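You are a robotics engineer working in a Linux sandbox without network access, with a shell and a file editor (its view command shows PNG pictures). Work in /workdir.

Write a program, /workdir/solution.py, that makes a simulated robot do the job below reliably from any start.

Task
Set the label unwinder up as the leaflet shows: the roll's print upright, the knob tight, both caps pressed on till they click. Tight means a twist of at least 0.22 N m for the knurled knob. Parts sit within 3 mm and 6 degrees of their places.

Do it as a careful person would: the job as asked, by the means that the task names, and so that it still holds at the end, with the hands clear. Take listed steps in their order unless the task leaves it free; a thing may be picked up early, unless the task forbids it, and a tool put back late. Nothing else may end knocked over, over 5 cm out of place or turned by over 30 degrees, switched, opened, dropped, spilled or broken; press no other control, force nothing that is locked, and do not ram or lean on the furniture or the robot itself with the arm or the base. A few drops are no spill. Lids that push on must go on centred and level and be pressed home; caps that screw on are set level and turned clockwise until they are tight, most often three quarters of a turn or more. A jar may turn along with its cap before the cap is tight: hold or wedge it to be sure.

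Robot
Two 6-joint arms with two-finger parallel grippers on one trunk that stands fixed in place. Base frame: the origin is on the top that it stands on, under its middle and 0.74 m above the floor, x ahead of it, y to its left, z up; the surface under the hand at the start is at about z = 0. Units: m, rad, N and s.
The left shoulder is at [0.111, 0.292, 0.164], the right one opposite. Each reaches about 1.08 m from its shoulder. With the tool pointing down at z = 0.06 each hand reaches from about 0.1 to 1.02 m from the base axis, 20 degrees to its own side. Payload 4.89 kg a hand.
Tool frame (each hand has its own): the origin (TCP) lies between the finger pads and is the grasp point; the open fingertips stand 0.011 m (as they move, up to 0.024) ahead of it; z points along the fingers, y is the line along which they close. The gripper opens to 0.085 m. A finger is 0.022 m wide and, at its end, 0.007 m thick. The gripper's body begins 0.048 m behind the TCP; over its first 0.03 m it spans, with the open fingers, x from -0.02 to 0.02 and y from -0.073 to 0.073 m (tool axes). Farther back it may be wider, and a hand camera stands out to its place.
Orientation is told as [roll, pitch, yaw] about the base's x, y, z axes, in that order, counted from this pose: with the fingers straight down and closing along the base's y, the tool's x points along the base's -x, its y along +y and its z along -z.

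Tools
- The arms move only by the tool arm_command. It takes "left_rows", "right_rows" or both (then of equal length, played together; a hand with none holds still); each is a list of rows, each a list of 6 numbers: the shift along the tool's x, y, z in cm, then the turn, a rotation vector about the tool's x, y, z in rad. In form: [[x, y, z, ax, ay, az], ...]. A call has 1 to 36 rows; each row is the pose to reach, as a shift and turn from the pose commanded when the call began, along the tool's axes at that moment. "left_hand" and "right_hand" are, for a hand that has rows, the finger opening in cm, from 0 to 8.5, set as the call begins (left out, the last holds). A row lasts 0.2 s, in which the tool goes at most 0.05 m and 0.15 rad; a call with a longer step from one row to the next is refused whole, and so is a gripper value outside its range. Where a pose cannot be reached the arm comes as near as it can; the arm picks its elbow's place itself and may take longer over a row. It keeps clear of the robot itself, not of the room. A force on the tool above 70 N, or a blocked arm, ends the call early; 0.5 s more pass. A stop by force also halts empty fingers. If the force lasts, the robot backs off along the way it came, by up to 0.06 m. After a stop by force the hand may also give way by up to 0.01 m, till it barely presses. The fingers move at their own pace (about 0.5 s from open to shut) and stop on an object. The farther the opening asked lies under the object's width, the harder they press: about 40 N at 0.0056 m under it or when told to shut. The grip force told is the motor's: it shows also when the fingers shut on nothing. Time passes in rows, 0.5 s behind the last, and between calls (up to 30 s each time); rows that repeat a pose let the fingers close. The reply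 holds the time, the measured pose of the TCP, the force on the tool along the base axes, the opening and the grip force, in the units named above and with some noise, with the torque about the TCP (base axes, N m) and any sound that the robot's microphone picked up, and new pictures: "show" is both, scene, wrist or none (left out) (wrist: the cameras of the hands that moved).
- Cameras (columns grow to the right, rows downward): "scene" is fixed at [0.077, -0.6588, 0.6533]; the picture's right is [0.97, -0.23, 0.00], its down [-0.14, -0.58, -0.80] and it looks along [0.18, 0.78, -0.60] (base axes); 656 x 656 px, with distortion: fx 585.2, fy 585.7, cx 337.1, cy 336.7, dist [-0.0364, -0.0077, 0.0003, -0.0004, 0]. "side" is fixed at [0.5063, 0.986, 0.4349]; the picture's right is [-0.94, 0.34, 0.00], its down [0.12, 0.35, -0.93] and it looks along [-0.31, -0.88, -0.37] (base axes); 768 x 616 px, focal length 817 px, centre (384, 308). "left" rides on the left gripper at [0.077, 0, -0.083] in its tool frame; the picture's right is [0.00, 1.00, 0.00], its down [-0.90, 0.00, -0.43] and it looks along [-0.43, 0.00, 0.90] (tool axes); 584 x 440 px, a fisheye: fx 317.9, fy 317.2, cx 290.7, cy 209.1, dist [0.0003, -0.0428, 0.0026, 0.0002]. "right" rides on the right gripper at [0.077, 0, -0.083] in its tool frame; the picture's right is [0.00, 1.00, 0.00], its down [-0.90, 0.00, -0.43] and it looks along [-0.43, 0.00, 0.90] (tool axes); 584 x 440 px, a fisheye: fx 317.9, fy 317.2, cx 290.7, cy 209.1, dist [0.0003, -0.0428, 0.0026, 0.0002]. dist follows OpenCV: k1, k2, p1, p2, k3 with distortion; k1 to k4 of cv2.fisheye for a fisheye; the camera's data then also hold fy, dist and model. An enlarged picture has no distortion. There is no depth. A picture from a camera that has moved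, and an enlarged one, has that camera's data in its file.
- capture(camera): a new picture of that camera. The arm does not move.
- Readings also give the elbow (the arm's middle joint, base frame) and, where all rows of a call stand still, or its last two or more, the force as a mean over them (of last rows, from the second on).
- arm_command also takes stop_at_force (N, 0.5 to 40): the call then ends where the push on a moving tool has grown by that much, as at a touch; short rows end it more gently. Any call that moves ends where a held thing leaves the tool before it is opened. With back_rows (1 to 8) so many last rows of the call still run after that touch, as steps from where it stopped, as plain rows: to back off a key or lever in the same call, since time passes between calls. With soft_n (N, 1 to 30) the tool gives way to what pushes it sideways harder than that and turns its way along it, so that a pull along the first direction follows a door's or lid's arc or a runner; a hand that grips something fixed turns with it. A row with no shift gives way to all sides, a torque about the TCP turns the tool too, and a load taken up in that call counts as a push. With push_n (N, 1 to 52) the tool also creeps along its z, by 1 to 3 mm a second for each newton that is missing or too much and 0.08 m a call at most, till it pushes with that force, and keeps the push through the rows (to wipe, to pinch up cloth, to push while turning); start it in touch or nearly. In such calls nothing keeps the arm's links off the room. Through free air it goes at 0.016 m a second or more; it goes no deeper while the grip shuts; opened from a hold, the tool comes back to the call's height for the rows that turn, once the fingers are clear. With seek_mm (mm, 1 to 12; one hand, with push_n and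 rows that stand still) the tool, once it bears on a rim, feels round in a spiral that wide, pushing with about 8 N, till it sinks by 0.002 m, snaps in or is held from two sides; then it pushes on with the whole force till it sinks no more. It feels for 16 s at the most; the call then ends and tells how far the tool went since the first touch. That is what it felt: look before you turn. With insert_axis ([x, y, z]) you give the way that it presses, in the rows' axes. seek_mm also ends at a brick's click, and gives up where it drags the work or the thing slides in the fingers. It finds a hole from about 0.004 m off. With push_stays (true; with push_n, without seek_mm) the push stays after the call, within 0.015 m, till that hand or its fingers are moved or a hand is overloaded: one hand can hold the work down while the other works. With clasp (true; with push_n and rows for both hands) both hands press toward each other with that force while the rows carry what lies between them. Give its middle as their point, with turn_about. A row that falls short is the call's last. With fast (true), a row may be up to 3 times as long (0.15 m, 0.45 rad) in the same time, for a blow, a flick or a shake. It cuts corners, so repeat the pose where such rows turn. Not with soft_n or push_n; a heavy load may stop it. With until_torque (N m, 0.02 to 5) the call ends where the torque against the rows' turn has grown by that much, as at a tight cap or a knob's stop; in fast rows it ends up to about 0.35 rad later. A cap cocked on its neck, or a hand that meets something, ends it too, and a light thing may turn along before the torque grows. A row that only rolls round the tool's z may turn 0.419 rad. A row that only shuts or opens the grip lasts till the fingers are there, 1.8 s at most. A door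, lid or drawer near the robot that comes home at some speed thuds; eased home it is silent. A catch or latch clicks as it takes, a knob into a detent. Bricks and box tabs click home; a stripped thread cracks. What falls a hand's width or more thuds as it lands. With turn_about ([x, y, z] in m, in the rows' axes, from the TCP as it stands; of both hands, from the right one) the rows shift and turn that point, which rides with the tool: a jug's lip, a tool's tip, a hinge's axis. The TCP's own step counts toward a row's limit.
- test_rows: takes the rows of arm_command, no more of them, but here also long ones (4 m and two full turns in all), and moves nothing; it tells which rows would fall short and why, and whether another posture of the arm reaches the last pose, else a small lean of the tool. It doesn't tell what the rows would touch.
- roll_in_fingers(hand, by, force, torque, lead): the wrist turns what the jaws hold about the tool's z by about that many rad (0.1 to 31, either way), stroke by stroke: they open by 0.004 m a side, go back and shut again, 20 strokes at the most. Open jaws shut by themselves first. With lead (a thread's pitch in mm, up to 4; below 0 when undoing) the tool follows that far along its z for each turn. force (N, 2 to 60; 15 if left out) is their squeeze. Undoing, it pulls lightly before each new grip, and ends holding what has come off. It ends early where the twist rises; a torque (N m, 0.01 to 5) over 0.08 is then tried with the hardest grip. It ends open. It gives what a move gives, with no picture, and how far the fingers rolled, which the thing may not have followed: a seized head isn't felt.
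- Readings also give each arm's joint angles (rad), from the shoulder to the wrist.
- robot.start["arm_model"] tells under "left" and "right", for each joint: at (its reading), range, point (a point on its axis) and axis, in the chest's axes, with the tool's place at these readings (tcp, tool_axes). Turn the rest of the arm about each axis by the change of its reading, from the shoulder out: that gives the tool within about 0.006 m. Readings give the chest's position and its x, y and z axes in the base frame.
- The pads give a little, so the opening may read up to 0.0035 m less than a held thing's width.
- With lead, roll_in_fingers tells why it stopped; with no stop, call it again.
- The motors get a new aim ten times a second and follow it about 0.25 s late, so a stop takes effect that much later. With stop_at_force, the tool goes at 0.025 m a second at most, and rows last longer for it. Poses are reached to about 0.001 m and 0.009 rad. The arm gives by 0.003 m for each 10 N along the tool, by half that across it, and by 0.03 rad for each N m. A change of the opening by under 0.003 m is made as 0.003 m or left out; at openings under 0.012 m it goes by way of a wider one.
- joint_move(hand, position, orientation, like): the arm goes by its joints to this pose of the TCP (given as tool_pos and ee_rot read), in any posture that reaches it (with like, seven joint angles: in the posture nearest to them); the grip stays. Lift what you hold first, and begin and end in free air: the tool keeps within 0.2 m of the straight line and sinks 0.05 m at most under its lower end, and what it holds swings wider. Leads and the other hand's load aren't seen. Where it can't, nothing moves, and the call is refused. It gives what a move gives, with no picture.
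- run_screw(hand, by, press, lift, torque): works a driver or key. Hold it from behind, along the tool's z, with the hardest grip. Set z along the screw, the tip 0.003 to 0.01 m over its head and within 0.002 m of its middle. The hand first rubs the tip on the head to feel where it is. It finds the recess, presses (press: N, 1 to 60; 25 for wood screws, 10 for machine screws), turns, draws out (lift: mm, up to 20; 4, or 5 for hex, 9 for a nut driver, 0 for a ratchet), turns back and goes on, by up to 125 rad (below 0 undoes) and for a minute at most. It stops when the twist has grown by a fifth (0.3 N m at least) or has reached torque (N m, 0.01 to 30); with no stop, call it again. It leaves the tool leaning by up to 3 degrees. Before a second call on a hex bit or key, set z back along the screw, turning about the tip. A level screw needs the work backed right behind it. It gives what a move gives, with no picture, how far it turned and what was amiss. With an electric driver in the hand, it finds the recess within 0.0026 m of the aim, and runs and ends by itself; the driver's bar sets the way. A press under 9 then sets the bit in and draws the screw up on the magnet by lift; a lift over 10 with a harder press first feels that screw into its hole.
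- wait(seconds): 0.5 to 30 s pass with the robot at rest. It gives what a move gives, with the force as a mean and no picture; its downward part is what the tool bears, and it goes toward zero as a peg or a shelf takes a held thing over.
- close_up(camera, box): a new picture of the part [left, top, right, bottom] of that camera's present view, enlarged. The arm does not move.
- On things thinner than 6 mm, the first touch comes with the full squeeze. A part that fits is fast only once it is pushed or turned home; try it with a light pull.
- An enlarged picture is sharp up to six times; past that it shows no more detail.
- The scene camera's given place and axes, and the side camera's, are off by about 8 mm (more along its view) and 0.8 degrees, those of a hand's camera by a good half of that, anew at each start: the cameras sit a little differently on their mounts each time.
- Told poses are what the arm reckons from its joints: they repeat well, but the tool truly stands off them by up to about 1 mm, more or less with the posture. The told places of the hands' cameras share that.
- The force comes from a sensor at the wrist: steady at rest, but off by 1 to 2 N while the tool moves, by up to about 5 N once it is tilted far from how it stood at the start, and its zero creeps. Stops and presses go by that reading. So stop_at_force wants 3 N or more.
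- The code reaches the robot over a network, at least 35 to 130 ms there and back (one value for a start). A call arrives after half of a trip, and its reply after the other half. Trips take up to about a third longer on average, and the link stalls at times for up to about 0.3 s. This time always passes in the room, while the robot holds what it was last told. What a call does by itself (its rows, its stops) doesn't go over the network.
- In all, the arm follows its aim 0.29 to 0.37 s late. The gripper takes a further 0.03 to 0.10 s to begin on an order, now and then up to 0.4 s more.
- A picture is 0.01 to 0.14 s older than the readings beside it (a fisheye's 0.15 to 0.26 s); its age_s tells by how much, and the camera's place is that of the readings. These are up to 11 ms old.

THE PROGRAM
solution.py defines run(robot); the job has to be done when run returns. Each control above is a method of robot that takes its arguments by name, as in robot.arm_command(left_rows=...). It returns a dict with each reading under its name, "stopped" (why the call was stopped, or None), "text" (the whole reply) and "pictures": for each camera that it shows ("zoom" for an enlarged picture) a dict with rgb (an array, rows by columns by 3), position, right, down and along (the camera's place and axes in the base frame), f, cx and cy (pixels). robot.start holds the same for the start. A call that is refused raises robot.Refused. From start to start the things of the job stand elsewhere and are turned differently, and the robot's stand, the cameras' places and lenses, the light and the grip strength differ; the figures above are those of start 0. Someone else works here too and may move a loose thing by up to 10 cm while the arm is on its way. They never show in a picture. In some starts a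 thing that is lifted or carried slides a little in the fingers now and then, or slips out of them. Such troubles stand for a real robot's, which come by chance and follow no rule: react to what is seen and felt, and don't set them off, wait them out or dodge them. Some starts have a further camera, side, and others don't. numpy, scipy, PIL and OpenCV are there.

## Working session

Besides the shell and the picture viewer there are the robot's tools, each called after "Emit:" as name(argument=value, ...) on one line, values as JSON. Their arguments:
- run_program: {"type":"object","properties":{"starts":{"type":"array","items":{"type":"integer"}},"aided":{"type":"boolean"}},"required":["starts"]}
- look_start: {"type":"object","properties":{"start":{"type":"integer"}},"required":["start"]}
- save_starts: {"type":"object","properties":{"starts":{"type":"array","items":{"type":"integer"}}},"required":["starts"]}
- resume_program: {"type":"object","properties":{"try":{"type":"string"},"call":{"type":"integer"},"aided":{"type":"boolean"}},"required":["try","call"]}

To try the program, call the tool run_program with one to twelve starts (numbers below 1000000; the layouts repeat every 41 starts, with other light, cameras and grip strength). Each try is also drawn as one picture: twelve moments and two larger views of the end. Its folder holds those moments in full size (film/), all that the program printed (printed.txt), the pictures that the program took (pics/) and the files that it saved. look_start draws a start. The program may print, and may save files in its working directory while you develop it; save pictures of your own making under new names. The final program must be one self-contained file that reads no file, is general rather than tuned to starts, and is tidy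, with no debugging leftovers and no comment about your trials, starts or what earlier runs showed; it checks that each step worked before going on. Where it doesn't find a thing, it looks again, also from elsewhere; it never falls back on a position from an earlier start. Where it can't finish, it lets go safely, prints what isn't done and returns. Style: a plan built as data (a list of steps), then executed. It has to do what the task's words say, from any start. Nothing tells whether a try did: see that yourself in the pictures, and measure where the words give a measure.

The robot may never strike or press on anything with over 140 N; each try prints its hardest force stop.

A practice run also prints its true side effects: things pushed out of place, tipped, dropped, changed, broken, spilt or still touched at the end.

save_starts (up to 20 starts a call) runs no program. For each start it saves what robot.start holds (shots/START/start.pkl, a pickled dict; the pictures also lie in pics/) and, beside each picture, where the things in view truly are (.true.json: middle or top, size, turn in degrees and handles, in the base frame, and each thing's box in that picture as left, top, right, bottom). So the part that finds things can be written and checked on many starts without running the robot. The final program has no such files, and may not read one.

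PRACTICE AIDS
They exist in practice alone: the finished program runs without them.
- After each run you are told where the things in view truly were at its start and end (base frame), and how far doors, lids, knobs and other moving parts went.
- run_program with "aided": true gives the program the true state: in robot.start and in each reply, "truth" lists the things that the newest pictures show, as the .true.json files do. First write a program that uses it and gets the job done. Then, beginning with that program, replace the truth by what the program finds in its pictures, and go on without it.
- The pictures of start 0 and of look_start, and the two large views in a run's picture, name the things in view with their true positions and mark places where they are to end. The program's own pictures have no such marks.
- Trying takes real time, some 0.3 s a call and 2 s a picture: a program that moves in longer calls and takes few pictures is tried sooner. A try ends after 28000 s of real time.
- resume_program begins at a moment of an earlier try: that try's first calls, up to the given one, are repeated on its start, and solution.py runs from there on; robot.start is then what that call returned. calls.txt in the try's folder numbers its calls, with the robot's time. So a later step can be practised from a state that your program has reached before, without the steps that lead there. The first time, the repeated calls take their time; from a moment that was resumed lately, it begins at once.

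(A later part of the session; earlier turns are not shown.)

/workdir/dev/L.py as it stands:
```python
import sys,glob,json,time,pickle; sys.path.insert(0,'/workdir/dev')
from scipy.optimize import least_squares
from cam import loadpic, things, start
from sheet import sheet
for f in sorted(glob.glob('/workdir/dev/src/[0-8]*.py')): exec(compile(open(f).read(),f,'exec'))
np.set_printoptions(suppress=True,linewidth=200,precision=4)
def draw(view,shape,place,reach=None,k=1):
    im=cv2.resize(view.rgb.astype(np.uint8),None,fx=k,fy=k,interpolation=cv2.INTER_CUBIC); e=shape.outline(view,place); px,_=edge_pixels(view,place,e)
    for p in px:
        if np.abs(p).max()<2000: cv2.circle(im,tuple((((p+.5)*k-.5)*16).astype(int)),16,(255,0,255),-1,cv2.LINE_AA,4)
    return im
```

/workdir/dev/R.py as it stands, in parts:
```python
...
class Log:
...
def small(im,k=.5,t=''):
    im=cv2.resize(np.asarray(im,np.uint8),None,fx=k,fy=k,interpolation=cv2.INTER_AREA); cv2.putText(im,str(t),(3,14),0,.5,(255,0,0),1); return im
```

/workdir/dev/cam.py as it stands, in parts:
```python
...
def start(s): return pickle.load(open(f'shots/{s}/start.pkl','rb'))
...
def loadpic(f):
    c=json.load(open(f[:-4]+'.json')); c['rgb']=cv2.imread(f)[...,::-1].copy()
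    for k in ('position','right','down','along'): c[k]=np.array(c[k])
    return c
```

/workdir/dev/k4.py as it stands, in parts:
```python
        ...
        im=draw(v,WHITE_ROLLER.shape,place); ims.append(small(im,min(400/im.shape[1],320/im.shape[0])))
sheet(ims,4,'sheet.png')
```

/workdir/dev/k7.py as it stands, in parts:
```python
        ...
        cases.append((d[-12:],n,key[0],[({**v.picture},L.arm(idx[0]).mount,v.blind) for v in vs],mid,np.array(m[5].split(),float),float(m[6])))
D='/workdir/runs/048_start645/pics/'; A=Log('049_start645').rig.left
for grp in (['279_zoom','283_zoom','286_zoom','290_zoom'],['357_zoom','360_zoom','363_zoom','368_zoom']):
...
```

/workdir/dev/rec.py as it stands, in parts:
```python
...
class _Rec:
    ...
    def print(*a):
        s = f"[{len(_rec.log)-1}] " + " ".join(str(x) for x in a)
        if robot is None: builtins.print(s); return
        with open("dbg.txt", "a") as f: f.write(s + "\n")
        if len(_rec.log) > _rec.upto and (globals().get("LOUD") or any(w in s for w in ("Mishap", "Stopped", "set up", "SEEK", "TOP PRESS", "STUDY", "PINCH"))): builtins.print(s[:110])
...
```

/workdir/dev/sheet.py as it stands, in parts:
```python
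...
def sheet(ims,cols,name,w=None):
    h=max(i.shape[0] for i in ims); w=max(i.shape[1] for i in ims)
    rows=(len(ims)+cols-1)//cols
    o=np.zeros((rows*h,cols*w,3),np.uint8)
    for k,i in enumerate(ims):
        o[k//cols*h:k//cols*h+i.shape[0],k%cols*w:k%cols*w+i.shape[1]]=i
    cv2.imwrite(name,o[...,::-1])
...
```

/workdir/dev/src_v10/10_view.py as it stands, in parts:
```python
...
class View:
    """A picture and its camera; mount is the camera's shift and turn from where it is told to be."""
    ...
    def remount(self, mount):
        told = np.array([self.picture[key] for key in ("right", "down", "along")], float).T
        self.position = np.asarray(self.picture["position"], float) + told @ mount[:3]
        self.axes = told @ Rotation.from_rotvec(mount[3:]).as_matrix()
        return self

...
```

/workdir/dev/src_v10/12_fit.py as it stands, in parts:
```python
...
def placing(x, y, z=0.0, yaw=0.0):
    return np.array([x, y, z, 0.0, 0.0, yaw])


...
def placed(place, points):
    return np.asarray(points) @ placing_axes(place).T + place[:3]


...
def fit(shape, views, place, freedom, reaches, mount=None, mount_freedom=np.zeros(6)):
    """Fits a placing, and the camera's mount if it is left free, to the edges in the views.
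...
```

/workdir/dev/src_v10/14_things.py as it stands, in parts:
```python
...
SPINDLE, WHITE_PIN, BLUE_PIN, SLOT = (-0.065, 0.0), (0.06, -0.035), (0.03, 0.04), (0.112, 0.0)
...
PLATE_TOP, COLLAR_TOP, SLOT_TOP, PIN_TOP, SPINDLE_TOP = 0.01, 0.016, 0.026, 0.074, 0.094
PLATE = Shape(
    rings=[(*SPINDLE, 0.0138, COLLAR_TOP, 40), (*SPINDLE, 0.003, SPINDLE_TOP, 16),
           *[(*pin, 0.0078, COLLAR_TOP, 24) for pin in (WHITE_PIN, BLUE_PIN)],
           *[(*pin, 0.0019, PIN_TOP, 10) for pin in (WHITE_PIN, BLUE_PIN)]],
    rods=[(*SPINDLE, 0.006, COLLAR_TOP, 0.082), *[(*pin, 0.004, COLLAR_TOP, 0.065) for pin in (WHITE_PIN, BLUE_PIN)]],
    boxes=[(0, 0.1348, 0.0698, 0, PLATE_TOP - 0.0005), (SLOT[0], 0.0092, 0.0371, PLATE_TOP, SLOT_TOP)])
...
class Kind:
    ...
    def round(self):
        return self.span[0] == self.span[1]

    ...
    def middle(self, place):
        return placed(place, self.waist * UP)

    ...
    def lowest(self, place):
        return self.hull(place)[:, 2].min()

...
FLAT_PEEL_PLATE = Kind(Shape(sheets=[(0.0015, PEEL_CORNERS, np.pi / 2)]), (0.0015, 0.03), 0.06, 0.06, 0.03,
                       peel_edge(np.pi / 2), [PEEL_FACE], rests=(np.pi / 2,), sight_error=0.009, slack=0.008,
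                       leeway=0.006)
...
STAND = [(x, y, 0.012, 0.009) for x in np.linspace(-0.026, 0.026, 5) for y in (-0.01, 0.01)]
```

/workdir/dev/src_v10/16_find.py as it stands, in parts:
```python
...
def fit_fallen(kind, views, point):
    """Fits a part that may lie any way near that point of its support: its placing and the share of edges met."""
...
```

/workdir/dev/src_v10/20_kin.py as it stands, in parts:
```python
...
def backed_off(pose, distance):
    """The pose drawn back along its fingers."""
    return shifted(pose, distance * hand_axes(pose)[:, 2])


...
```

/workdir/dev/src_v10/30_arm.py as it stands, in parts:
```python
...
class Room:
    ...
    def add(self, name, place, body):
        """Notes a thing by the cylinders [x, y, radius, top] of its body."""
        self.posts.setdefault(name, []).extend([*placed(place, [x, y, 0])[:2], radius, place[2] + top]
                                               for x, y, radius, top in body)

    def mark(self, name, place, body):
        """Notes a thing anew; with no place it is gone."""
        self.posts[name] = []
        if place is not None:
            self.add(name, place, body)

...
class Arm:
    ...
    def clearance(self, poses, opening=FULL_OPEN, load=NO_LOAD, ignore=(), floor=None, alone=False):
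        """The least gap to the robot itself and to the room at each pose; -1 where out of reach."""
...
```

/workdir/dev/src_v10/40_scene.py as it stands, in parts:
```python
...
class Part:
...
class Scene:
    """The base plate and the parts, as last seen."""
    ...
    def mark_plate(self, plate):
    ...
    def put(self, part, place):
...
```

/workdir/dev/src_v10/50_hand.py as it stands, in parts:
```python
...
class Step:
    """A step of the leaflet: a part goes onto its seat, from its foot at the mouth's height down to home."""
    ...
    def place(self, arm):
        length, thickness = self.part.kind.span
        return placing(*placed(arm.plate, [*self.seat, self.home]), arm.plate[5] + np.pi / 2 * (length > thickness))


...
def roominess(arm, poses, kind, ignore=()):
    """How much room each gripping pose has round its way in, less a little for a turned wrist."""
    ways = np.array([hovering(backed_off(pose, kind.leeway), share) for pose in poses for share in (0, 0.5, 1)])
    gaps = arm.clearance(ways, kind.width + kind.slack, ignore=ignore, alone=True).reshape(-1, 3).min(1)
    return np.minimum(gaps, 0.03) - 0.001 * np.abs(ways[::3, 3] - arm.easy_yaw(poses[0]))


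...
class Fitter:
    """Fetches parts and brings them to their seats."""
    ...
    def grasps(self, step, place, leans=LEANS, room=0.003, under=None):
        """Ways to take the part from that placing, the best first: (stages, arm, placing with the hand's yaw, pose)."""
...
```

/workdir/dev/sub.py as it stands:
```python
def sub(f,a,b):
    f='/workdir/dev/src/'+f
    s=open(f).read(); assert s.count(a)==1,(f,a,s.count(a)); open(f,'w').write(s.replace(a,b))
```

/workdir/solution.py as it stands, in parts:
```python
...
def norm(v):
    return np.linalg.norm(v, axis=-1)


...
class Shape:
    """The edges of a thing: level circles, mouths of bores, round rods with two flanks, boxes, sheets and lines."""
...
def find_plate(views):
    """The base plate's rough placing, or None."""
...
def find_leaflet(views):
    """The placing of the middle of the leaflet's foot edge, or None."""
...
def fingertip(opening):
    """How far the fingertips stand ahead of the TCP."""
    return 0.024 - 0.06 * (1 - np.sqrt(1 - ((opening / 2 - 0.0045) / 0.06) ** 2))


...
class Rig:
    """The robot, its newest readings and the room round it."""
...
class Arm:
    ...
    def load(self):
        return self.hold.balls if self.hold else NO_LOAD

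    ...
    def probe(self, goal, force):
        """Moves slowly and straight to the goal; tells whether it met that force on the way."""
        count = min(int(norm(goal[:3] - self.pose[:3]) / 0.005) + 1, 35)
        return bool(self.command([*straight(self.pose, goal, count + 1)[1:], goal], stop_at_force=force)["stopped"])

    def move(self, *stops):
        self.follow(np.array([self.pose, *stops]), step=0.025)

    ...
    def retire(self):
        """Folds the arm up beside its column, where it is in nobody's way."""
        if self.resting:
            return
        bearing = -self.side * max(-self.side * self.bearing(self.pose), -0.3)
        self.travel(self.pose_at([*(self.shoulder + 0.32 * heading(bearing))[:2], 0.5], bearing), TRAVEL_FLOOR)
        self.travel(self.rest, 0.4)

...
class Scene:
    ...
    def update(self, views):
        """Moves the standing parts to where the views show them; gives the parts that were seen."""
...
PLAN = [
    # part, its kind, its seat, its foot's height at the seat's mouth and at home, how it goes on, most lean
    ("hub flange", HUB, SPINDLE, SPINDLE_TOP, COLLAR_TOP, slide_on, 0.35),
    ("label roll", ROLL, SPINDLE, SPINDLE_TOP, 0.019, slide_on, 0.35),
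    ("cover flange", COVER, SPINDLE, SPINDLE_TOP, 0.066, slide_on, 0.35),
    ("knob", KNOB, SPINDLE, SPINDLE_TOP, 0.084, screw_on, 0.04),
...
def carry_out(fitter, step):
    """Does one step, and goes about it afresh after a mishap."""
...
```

View /workdir/runs/056_start705/film.png

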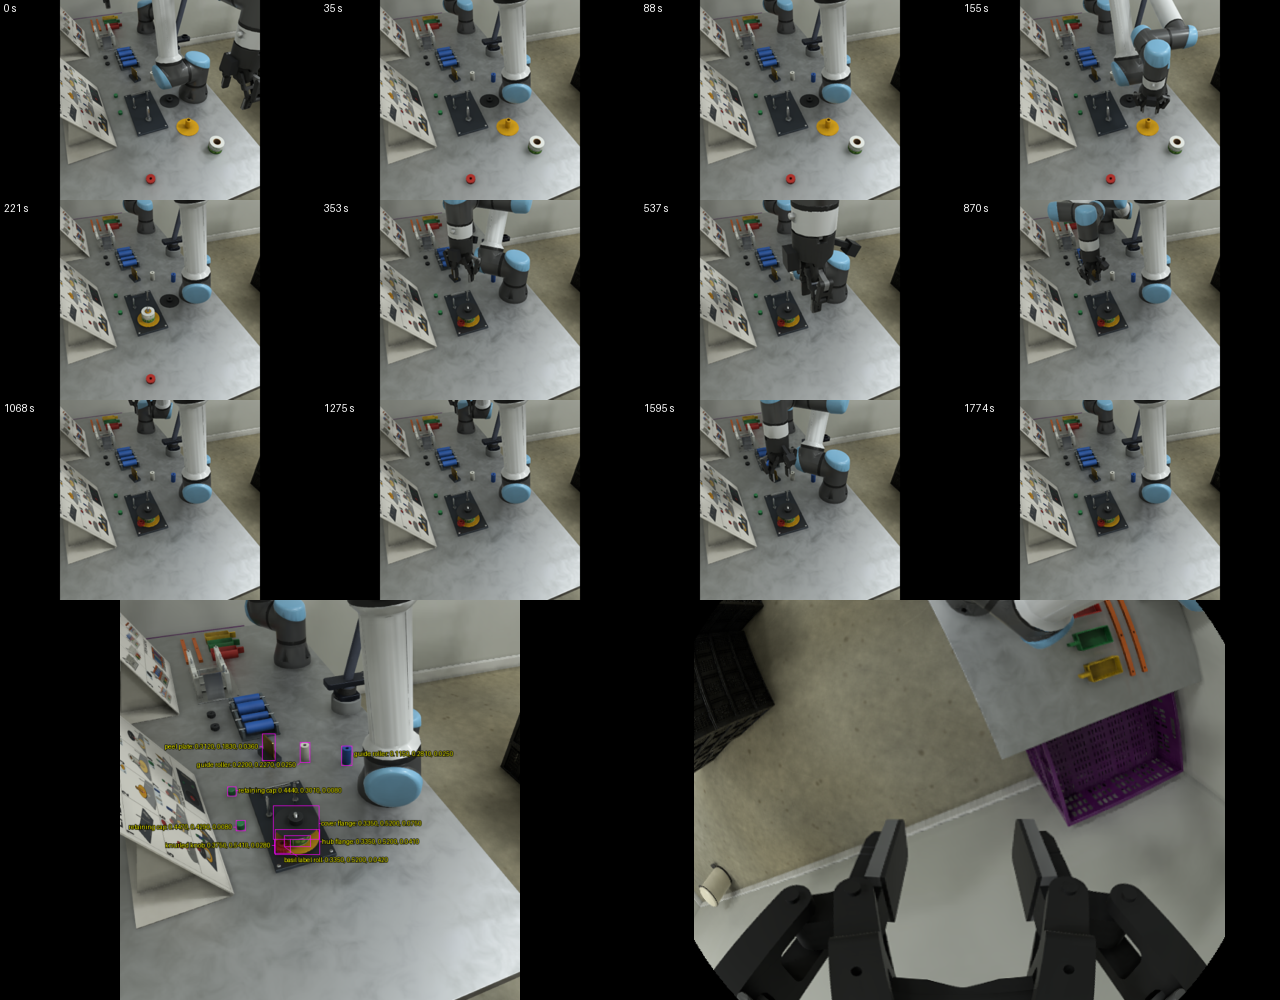

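View /workdir/runs/056_start703/film.png

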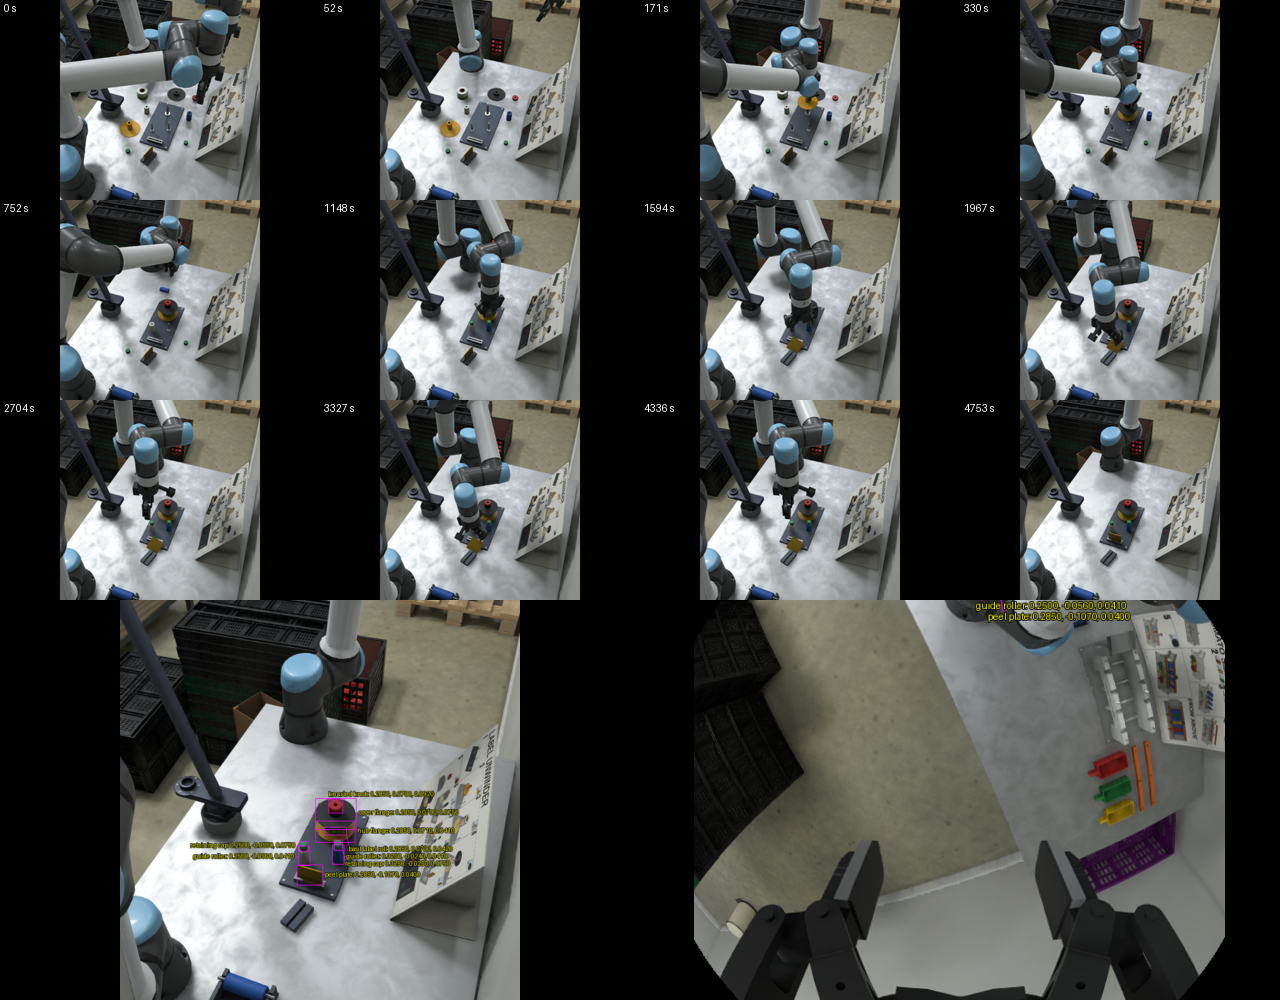

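```bash
cd /workdir/runs/056_start703; awk '$2>1230 && $2<1900 {printf "%s:%s:%s ", $1,int($2),substr($4,1,3)}' calls.txt | cut -c1-3500; echo; ls pics | grep png | sort -n | awk -F_ '$1>640 && $1<900' | tr '\n' ' '
```

```text
539:1234:arm 540:1234:clo 541:1248:tes 542:1253:arm 543:1253:cap 544:1257:clo 545:1258:tes 546:1260:arm 547:1260:clo 548:1260:tes 549:1265:arm 550:1265:clo 551:1266:tes 552:1270:arm 553:1275:arm 554:1275:clo 555:1287:arm 556:1287:tes 557:1291:arm 558:1291:clo 559:1292:arm 560:1297:arm 561:1298:arm 562:1300:arm 563:1301:tes 564:1304:arm 565:1304:cap 566:1304:tes 567:1309:arm 568:1309:cap 569:1309:tes 570:1314:arm 571:1319:arm 572:1319:cap 573:1333:tes 574:1338:arm 575:1338:cap 576:1342:clo 577:1342:tes 578:1344:arm 579:1344:clo 580:1344:tes 581:1349:arm 582:1350:clo 583:1350:tes 584:1355:arm 585:1359:arm 586:1359:clo 587:1372:arm 588:1373:tes 589:1377:arm 590:1382:arm 591:1382:clo 592:1384:arm 593:1388:arm 594:1390:arm 595:1392:arm 596:1392:tes 597:1397:arm 598:1397:cap 599:1398:tes 600:1403:arm 601:1403:cap 602:1403:tes 603:1408:arm 604:1412:arm 605:1413:cap 606:1427:tes 607:1432:arm 608:1432:cap 609:1436:clo 610:1437:tes 611:1439:arm 612:1439:clo 613:1439:tes 614:1444:arm 615:1444:clo 616:1444:tes 617:1449:arm 618:1454:arm 619:1454:clo 620:1464:tes 621:1469:arm 622:1469:cap 623:1474:clo 624:1474:tes 625:1476:arm 626:1476:clo 627:1477:tes 628:1482:arm 629:1482:clo 630:1482:tes 631:1487:arm 632:1491:arm 633:1492:clo 634:1501:tes 635:1506:arm 636:1507:cap 637:1511:clo 638:1511:tes 639:1513:arm 640:1513:clo 641:1513:tes 642:1519:arm 643:1519:clo 644:1519:tes 645:1524:arm 646:1528:arm 647:1529:clo 648:1536:arm 649:1536:tes 650:1540:arm 651:1540:clo 652:1542:arm 653:1546:arm 654:1548:arm 655:1550:arm 656:1550:tes 657:1553:arm 658:1553:cap 659:1554:tes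 660:1559:arm 661:1559:cap 662:1559:tes 663:1564:arm 664:1569:arm 665:1569:cap 666:1583:tes 667:1588:arm 668:1588:cap 669:1593:clo 670:1593:tes 671:1595:arm 672:1596:clo 673:1596:tes 674:1601:arm 675:1601:clo 676:1601:tes 677:1606:arm 678:1610:arm 679:1611:clo 680:1622:tes 681:1627:arm 682:1627:cap 683:1632:clo 684:1632:tes 685:1634:arm 686:1634:clo 687:1634:tes 688:1639:arm 689:1640:clo 690:1640:tes 691:1645:arm 692:1649:arm 693:1649:clo 694:1661:tes 695:1666:arm 696:1666:cap 697:1670:clo 698:1671:tes 699:1673:arm 700:1673:clo 701:1673:tes 702:1678:arm 703:1678:clo 704:1678:tes 705:1683:arm 706:1688:arm 707:1688:clo 708:1696:arm 709:1696:tes 710:1701:arm 711:1706:arm 712:1706:clo 713:1708:arm 714:1712:arm 715:1714:arm 716:1716:arm 717:1716:tes 718:1721:arm 719:1721:cap 720:1721:tes 721:1726:arm 722:1726:cap 723:1727:tes 724:1731:arm 725:1736:arm 726:1736:cap 727:1751:tes 728:1756:arm 729:1756:cap 730:1761:clo 731:1761:tes 732:1763:arm 733:1764:clo 734:1764:tes 735:1769:arm 736:1769:clo 737:1769:tes 738:1774:arm 739:1779:arm 740:1779:clo 741:1790:tes 742:1795:arm 743:1795:cap 744:1799:clo 745:1799:tes 746:1802:arm 747:1802:clo 748:1802:tes 749:1807:arm 750:1807:clo 751:1807:tes 752:1812:arm 753:1817:arm 754:1817:clo 755:1828:tes 756:1833:arm 757:1833:cap 758:1838:clo 759:1838:tes 760:1840:arm 761:1840:clo 762:1840:tes 763:1845:arm 764:1846:clo 765:1846:tes 766:1851:arm 767:1855:arm 768:1855:clo 769:1864:arm 770:1864:tes 771:1867:arm 772:1868:clo 773:1869:arm 774:1874:arm 775:1875:arm 776:1877:arm 777:1878:arm 778:1880:arm 779:1881:tes 780:1884:arm 781:1884:cap 782:1884:tes 783:1889:arm 784:1889:cap 785:1889:tes 786:1894:arm 787:1899:arm 788:1899:cap 

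642_zoom.png 649_left.png 652_left.png 656_left.png 660_left.png 661_zoom.png 664_zoom.png 667_zoom.png 671_zoom.png 674_left.png 675_zoom.png 678_zoom.png 681_zoom.png 685_zoom.png 688_left.png 689_zoom.png 693_zoom.png 696_zoom.png 700_zoom.png 704_zoom.png 711_left.png 714_left.png 718_left.png 721_left.png 722_zoom.png 726_zoom.png 729_zoom.png 733_zoom.png 736_left.png 737_zoom.png 740_zoom.png 743_zoom.png 747_zoom.png 750_left.png 751_zoom.png 754_zoom.png 758_zoom.png 762_zoom.png 767_zoom.png 774_left.png 777_left.png 781_left.png 784_left.png 785_zoom.png 788_zoom.png 792_zoom.png 796_zoom.png 799_left.png 800_zoom.png 803_zoom.png 806_zoom.png 810_zoom.png 813_left.png 814_zoom.png 817_zoom.png 820_zoom.png 824_zoom.png 829_zoom.png 838_left.png 841_left.png 845_left.png 848_left.png 849_zoom.png 852_zoom.png 855_zoom.png 859_zoom.png 862_left.png 863_zoom.png 866_zoom.png 870_zoom.png 874_zoom.png 878_zoom.png 885_left.png 888_left.png 892_left.png 895_left.png 896_zoom.png 899_zoom.png 
```

```bash
cd /workdir/dev; cat > k9.py <<'EOF'
from R import *
D='/workdir/runs/056_start703/pics/'
names=sorted([f.split('/')[-1][:-4] for f in glob.glob(D+'*.png')],key=lambda s:int(s.split('_')[0]))
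i=names.index('674_left')
ims=[]
for n in names[i-5:i+11]:
    im=cv2.imread(D+n+'.png')[...,::-1]; k=min(380/im.shape[1],280/im.shape[0]); ims.append(small(im,k,n))
sheet(ims,4,'sheet.png')
EOF
python3 k9.py
```

```text
(no output)
```

View /workdir/dev/sheet.png

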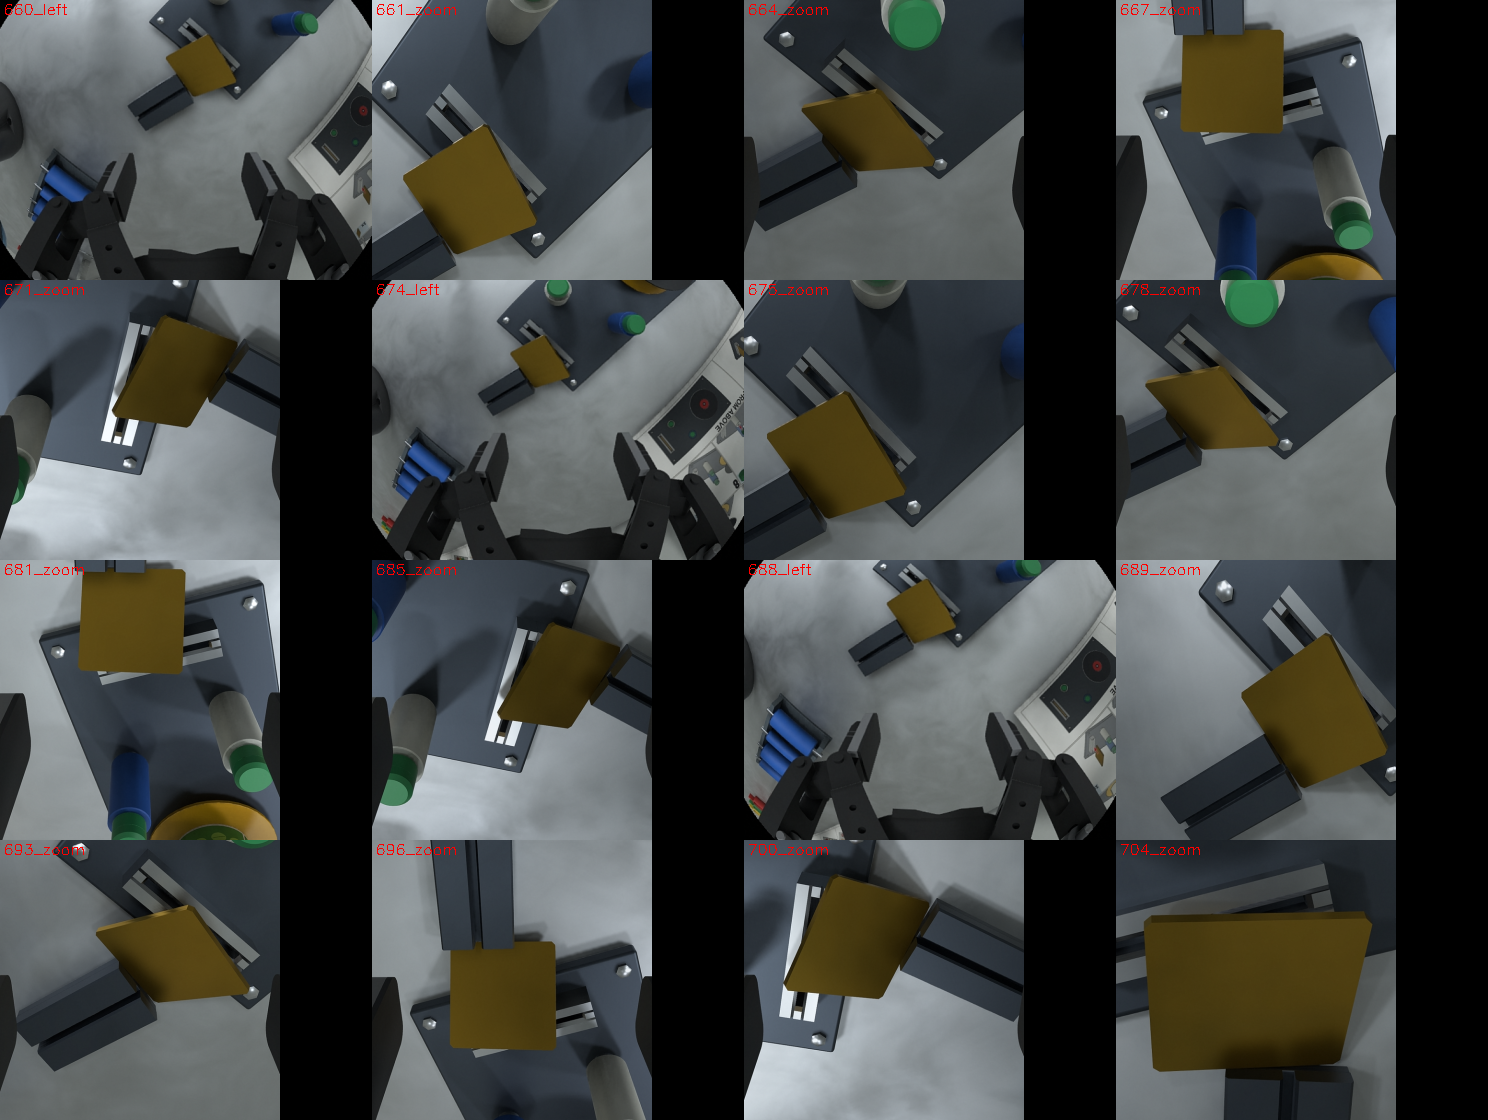

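```bash
cd /workdir/dev; cat > k10.py <<'EOF'
from R import *
D='/workdir/runs/056_start703/pics/'
L=Log('049_start645'); rig=L.rig
for a in rig.arms: a.plate=placing(.285,.005,0,-np.pi/2)
vs=[View(loadpic(D+n+'.png')) for n in ('689_zoom','693_zoom','696_zoom','700_zoom')]
# mount from the base plate
pl,mount,met=fit(PLATE,vs,rig.left.plate,[1e-4,1e-4,0,0,0,1e-4],[.01,.006,.004,.002,.001],np.zeros(6),[.006,.006,.008,.01,.01,.01]); print(mount,met)
for v in vs: v.remount(mount)
K=FLAT_PEEL_PLATE
best=max((fit_fallen(K,vs,np.array([.295,-.135,z])) for z in (0,.01)),key=lambda e:e[1]); place=best[0]; print(K.middle(place),place,best[1],K.lowest(place))
pickle.dump(place,open('p703.pkl','wb'))
st=Step(Part('peel plate',K),SLOT,SLOT_TOP,PLATE_TOP,slide_on,.95)
sc=Scene(rig,[st.part]); sc.room.leaflet=placing(.474,.08,0,.07); sc.mark_plate(rig.left.plate); F=Fitter(sc)
sc.room.mark('stand',placing(.288,-.193,.006,np.radians(-106)),STAND)
for pin in (WHITE_PIN,BLUE_PIN): sc.room.add(pin,placing(*placed(sc.plate,[*pin,.016])),[(0,0,.013,.067)])
sc.put(st.part,place)
for stg,arm,p,pose in F.grasps(st,place):
    print(stg,arm.name,p[3:],pose,roominess(arm,[pose],K,['peel plate']),[round(arm.clearance(backed_off(pose,b),K.width+K.slack,ignore=['peel plate'],alone=True)[0],4) for b in (0,.004,.008)])
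sheet([small(draw(v,K.shape,place),.5) for v in vs],4,'sheet.png')
EOF
python3 k10.py; grep -n "leeway" src/*.py | cut -c1-190
```

```text
[ 0.0048  0.0028 -0.0067 -0.0027 -0.0249 -0.0118] 0.26649746192893403
[ 0.2937 -0.1283  0.0116] [ 0.2859 -0.1547 -0.0006  0.0853  1.1532  1.3225] 0.39492753623188404 -0.004484851470351072
3 right [ 0.0853 -1.9884  1.3225] [ 0.2903 -0.14    0.0183  1.3225 -0.3   ] [-0.0027] [np.float64(-0.0078), np.float64(-0.0039), np.float64(-0.0005)]
3 left [-0.0853  1.9884 -1.8191] [ 0.2903 -0.14    0.0183 -1.8191  0.3   ] [-0.0029] [np.float64(-0.0078), np.float64(-0.0039), np.float64(-0.0005)]
3 left [-0.0853  1.9884 -1.8191] [ 0.2894 -0.1433  0.0189 -1.8191  0.5   ] [-0.0014] [np.float64(-0.0064), np.float64(-0.0024), np.float64(0.0015)]
3 left [ 0.0853 -1.9884  1.3225] [ 0.2894 -0.1433  0.0189  1.3225 -0.5   ] [-0.0026] [np.float64(-0.0064), np.float64(-0.0024), np.float64(0.0015)]
3 left [ 0.0853 -1.9884  1.3225] [ 0.2889 -0.1453  0.0186  1.3225 -0.7   ] [-0.0018] [np.float64(-0.0056), np.float64(-0.0016), np.float64(0.0023)]
3 left [-0.0853  1.9884 -1.8191] [ 0.2886 -0.1465  0.0177 -1.8191  0.87  ] [-0.0005] [np.float64(-0.0054), np.float64(-0.0015), np.float64(0.0011)]
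src/14_things.py:56:    leeway: float = 0.0             # how far short of their gripping pose its support may hold the fingers up
src/14_things.py:221:                       leeway=0.006)
src/50_hand.py:104:    ways = np.array([hovering(backed_off(pose, kind.leeway), share) for pose in poses for share in (0, 0.5, 1)])
src/50_hand.py:152:    return norm(arm.pose[:3] - pose[:3]) < kind.leeway + 0.003
```

Emit:
save_starts(starts=[703,705])

```text
shots/703: start.pkl, pics/000_scene.true.json, pics/000_right.true.json, pics/000_left.true.json, pics/000_side.true.json
shots/705: start.pkl, pics/000_scene.true.json, pics/000_right.true.json, pics/000_left.true.json, pics/000_side.true.json
```

```bash
cd /workdir/runs/056_start703; sed -n 505,542p calls.txt | awk '{printf "%s:%s:%s ", $1,$2,$4}'; echo; ls pics | grep png | sort -n | head -30 | tr '\n' ' '; cd ../056_start705; echo; ls pics | grep png | sort -n | head -56 | tr '\n' ' '; echo; awk '$2>280 && $2<360 {printf "%s:%s:%s ", $1,$2,$4}' calls.txt; sed -n '/^def reach_round/,/^def seize/p' /workdir/dev/src/50_hand.py
```

```text
505:1161.8:arm_command 506:1162.0:close_up 507:1162.2:test_rows 508:1164.4:arm_command 509:1164.6:test_rows 510:1167.7:arm_command 511:1168.9:arm_command 512:1171.0:arm_command 513:1172.4:arm_command 514:1172.5:test_rows 515:1175.1:arm_command 516:1175.3:close_up 517:1175.5:test_rows 518:1178.4:arm_command 519:1178.5:capture 520:1178.7:test_rows 521:1183.7:arm_command 522:1183.8:capture 523:1184.0:test_rows 524:1188.8:arm_command 525:1193.4:arm_command 526:1193.6:capture 527:1207.1:test_rows 528:1212.1:arm_command 529:1212.2:capture 530:1216.3:close_up 531:1216.5:test_rows 532:1218.7:arm_command 533:1218.9:close_up 534:1219.0:test_rows 535:1224.1:arm_command 536:1224.2:close_up 537:1224.4:test_rows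 538:1229.2:arm_command 539:1234.0:arm_command 540:1234.1:close_up 541:1248.7:test_rows 542:1253.7:arm_command 
000_left.png 000_right.png 000_scene.png 000_side.png 008_right.png 012_right.png 015_right.png 019_right.png 022_right.png 026_right.png 037_left.png 040_left.png 044_left.png 047_left.png 051_left.png 057_zoom.png 060_zoom.png 064_zoom.png 067_zoom.png 079_zoom.png 082_zoom.png 086_zoom.png 089_zoom.png 094_right.png 095_zoom.png 099_zoom.png 101_zoom.png 106_zoom.png 112_zoom.png 117_right.png 
000_left.png 000_right.png 000_scene.png 000_side.png 008_right.png 012_right.png 015_right.png 019_right.png 022_right.png 026_right.png 037_left.png 040_left.png 044_left.png 047_left.png 051_left.png 055_zoom.png 059_zoom.png 062_zoom.png 066_zoom.png 078_zoom.png 081_zoom.png 085_zoom.png 097_left.png 098_zoom.png 101_zoom.png 104_zoom.png 109_zoom.png 115_zoom.png 120_left.png 121_zoom.png 124_zoom.png 126_zoom.png 132_zoom.png 138_zoom.png 161_right.png 162_zoom.png 165_zoom.png 167_zoom.png 174_right.png 175_zoom.png 190_left.png 191_zoom.png 195_zoom.png 197_zoom.png 202_zoom.png 208_zoom.png 212_left.png 213_zoom.png 216_zoom.png 218_zoom.png 229_zoom.png 232_left.png 235_left.png 240_left.png 244_left.png 247_left.png 
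156:282.4:arm_command 157:282.6:test_rows 158:286.9:arm_command 159:291.2:arm_command 160:291.3:capture 161:292.3:close_up 162:293.9:arm_command 163:298.4:arm_command 164:298.5:close_up 165:300.3:arm_command 166:300.5:close_up 167:300.6:test_rows 168:302.8:arm_command 169:302.9:test_rows 170:307.1:arm_command 171:307.2:close_up 172:308.7:arm_command 173:311.2:arm_command 174:312.5:arm_command 175:314.5:arm_command 176:314.6:close_up 177:317.0:arm_command 178:317.1:test_rows 179:320.2:arm_command 180:320.3:capture 181:321.3:close_up 182:322.9:arm_command 183:327.4:arm_command 184:327.6:close_up 185:329.4:arm_command 186:329.5:close_up 187:329.6:test_rows 188:331.8:arm_command 189:331.9:test_rows 190:334.4:arm_command 191:335.5:arm_command 192:337.5:arm_command 193:339.1:arm_command 194:339.2:test_rows 195:340.8:arm_command 196:340.9:close_up 197:341.0:test_rows 198:343.0:arm_command 199:343.1:capture 200:343.2:test_rows 201:348.1:arm_command 202:348.2:capture 203:348.4:test_rows 204:353.1:arm_command 205:357.8:arm_command 206:357.9:capture def reach_round(arm, kind, pose):
    """Brings the open fingers to their gripping pose; tells whether they got there.

    Fingertips come forward as they shut, so round a flat part they first feel for what it lies on.
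    """
    if kind is FLAT_PEEL_PLATE:
        arm.probe(backed_off(pose, -0.006), 4)
        arm.move(backed_off(arm.pose, fingertip(kind.width) - fingertip(arm.opening) + 0.001))
        print("   reach", ((arm.pose - pose)[:3] * 1000).round(1))  #DBG
    elif arm.probe(pose, 5):
        return False
    return norm(arm.pose[:3] - pose[:3]) < kind.leeway + 0.003


def seize(arm, part, place):
```

```bash
cd /workdir/dev; cat > ed.py <<'EOF'
from sub import sub
sub('50_hand.py','''    if kind is FLAT_PEEL_PLATE:
        arm.probe(backed_off(pose, -0.006), 4)
        arm.move(backed_off(arm.pose, fingertip(kind.width) - fingertip(arm.opening) + 0.001))
        print("   reach", ((arm.pose - pose)[:3] * 1000).round(1))  #DBG
    elif arm.probe(pose, 5):
        return False
    return norm(arm.pose[:3] - pose[:3]) < kind.leeway + 0.003
''','''    if kind is not FLAT_PEEL_PLATE:
        return not arm.probe(pose, 5) and norm(arm.pose[:3] - pose[:3]) < 0.003
    arm.probe(backed_off(pose, -0.006), 4)
    felt = arm.pose
    print("   reach", ((felt - pose)[:3] * 1000).round(1))  #DBG
    arm.move(backed_off(felt, fingertip(kind.width) - fingertip(arm.opening) + 0.001))
    return norm(felt[:3] - pose[:3]) < kind.leeway + 0.004
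''')
EOF
python3 ed.py
cat > res_tail.py <<'EOF'

# ---- dev only: take up an unrecorded try
import glob as _glob, json as _json
def _pic(f):
    c = _json.load(open(f[:-4] + ".json")); c["rgb"] = cv2.imread(f)[..., ::-1].copy(); return c
def _setup(robot, tried, number, done, at):
    old = pickle.load(open(f"/workdir/shots/{number}/start.pkl", "rb"))
    now, robot.start = robot.start, old
    rig = Rig(robot); rig.reply = now
    steps = [Step(Part(name, kind), *rest) for name, kind, *rest in PLAN]
    scene = Scene(rig, [step.part for step in steps]); fitter = Fitter(scene)
    files = sorted(_glob.glob(f"/workdir/runs/{tried}/pics/*.png"), key=lambda f: int(f.split("/")[-1].split("_")[0]))[4:]
    files = [f for f in files if "scene" not in f and "side" not in f]
    first = next(i for i, f in enumerate(files) if "zoom" in f); last = next(i for i, f in enumerate(files) if i > first and "zoom" not in f)
    wide = [(rig.left if "left" in f else rig.right, View(_pic(f))) for f in files[:first]]
    rig.room.leaflet, plate = find_leaflet([v for _, v in wide]), find_plate([v for _, v in wide])
    for arm, group in ((rig.left, files[first:first + 4]), (rig.right, files[first + 4:last])):
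        views, mount = [View(_pic(f)) for f in group], np.zeros(6)
        for shape, reaches in ((Shape(boxes=PLATE.boxes[:1]), [0.03, 0.02, 0.012, 0.008, 0.005, 0.003]), (PLATE, [0.003, 0.002, 0.001, 0.0007, 0.0005])):
            plate, mount, met = fit(shape, views, plate, [0.02, 0.02, 0, 0, 0, 0.03], reaches, mount, [0.006, 0.006, 0.008, 0.01, 0.01, 0.01])
        arm.mount, arm.plate = mount, plate; print("CAL", arm.name, len(views), plate[[0, 1, 5]], mount, round(met, 2))
    scene.mark_plate(plate); scene.update([v.remount(a.mount) for a, v in wide])
    for step in steps[:done]:
        step.part.loose = False; scene.put(step.part, None); rig.room.add(step.seat, step.place(rig.left), step.part.kind.body)
    scene.put(steps[done].part, None); steps[done].part.last_at = np.array(at); steps[done].part.disturbed = True
    return rig, scene, fitter, steps
EOF
cat > t703_tail.py <<'EOF'
def _run(robot):
    rig, scene, F, steps = _setup(robot, "056_start703", 703, 8, (.29, -.13))
    carry_out(F, steps[8]); print("set up")
    for arm in rig.arms: arm.retire()
EOF
cat > bres.sh <<'EOF'
#!/bin/bash
# bres.sh tail.py : dev build that takes up an unrecorded try
cd /workdir; { cat dev/src/*.py dev/rec.py dev/res_tail.py dev/$1; } > solution.py; python3 -m py_compile solution.py
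EOF
chmod +x bres.sh; ./bres.sh t703_tail.py
```

```text
(no output)
```

Emit:
resume_program(try="056_start703", call=518)

```text
start 703: the program ran to its end; ended at 2075 s after 361 calls; force stops 0; side effects: none; picture: runs/058_start703/film.png
truly, at the start (base frame, m): hub flange middle [0.141, -0.074, 0.025], turned -52.0 degrees; basil label roll middle [0.113, 0.151, 0.023], turned -137.0 degrees; cover flange middle [0.282, 0.227, 0.009], turned -68.0 degrees; guide roller middle [0.395, 0.082, 0.025], turned 151.0 degrees; guide roller middle [0.18, 0.049, 0.025], turned -22.0 degrees; peel plate middle [0.288, -0.193, 0.036], turned -106.0 degrees; knurled knob middle [0.388, 0.227, 0.009], turned -121.0 degrees; retaining cap middle [0.187, -0.196, 0.008], turned -56.0 degrees; retaining cap middle [0.423, -0.062, 0.008], turned 11.0 degrees; leaflet middle [0.565, 0.084, 0.133], turned -86.0 degrees; plate stand middle [0.288, -0.193, 0.008], turned -106.0 degrees
truly, at the end (base frame, m): hub flange middle [0.285, 0.071, 0.041], turned -97.0 degrees; basil label roll middle [0.285, 0.07, 0.042], turned -150.0 degrees; cover flange middle [0.285, 0.07, 0.075], turned -68.0 degrees; guide roller middle [0.325, -0.024, 0.041], turned -86.0 degrees; guide roller middle [0.25, -0.055, 0.041], turned 54.0 degrees; peel plate middle [0.285, -0.107, 0.04], turned 90.0 degrees; knurled knob middle [0.285, 0.07, 0.092], turned -147.0 degrees; retaining cap middle [0.325, -0.025, 0.075], turned -40.0 degrees; retaining cap middle [0.25, -0.055, 0.075], turned 40.0 degrees
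[24]    STUDY peel plate 4 [ 0.2945 -0.0991  0.065 ] [0.0113 0.493  3.1877] 0.29
[38]    STUDY peel plate 4 [ 0.2996 -0.1192  0.0272] [ 0.5164  1.7037 -0.3135] 0.44
[83]    STUDY peel plate 4 [ 0.3937 -0.1681  0.0016] [0.0047 1.5736 4.4007] 0.75
[98] Mishap: the left arm was stopped on its way: stopped in row 14 (left hand): the held thing left the tool;
[129]    STUDY peel plate 4 [0.4369 0.0396 0.0014] [0.0013 1.5672 0.0753] 0.97
[138] Mishap: the peel plate did not come into the fingers.
[164]    STUDY peel plate 4 [0.4371 0.0401 0.0016] [0.0007 1.567  0.0737] 0.97
[208]    STUDY peel plate 4 [0.391  0.1857 0.0015] [-0.0041  1.5711  1.8322] 0.92
[220] Mishap: the left arm was stopped on its way: stopped in row 6 (left hand): the held thing left the tool;
[246]    STUDY peel plate 4 [0.3962 0.166  0.0017] [-0.0029  1.5715  1.8238] 0.92
[255] Mishap: the peel plate did not come into the fingers.
[281]    STUDY peel plate 4 [0.3941 0.1666 0.0018] [0.0004 1.5698 0.2399] 0.93
[301]    SEEK -5.4 stopped in row 3 (left hand): it sank and bears again, or is held from two sides; the comma
[307] Mishap: the peel plate does not show at its seat.
[336]    STUDY peel plate 4 [ 0.2833 -0.1022  0.0275] [-0.0011  1.5727  1.5701] 0.9
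[357] set up
```

```bash
cd /workdir; ls; ls runs | tail -8; ls runs/058*; cat dev/final.sh; md5sum dev/final_v10.py
```

```text
__pycache__
dev
pics
runs
shots
solution.py
start0
056_start705
056_start706
056_start707
056_start708
056_start709
056_start710
056_start711
058_start703
calls.txt
dbg.txt
film
film.png
log.pkl
pics
printed.txt
solution.py
#!/bin/bash
cd /workdir; cat dev/src/*.py | grep -v '#DBG' > solution.py; python3 -m py_compile solution.py
5650d9a0c1c3c6170a06e91e3107bbe2  dev/final_v10.py
```

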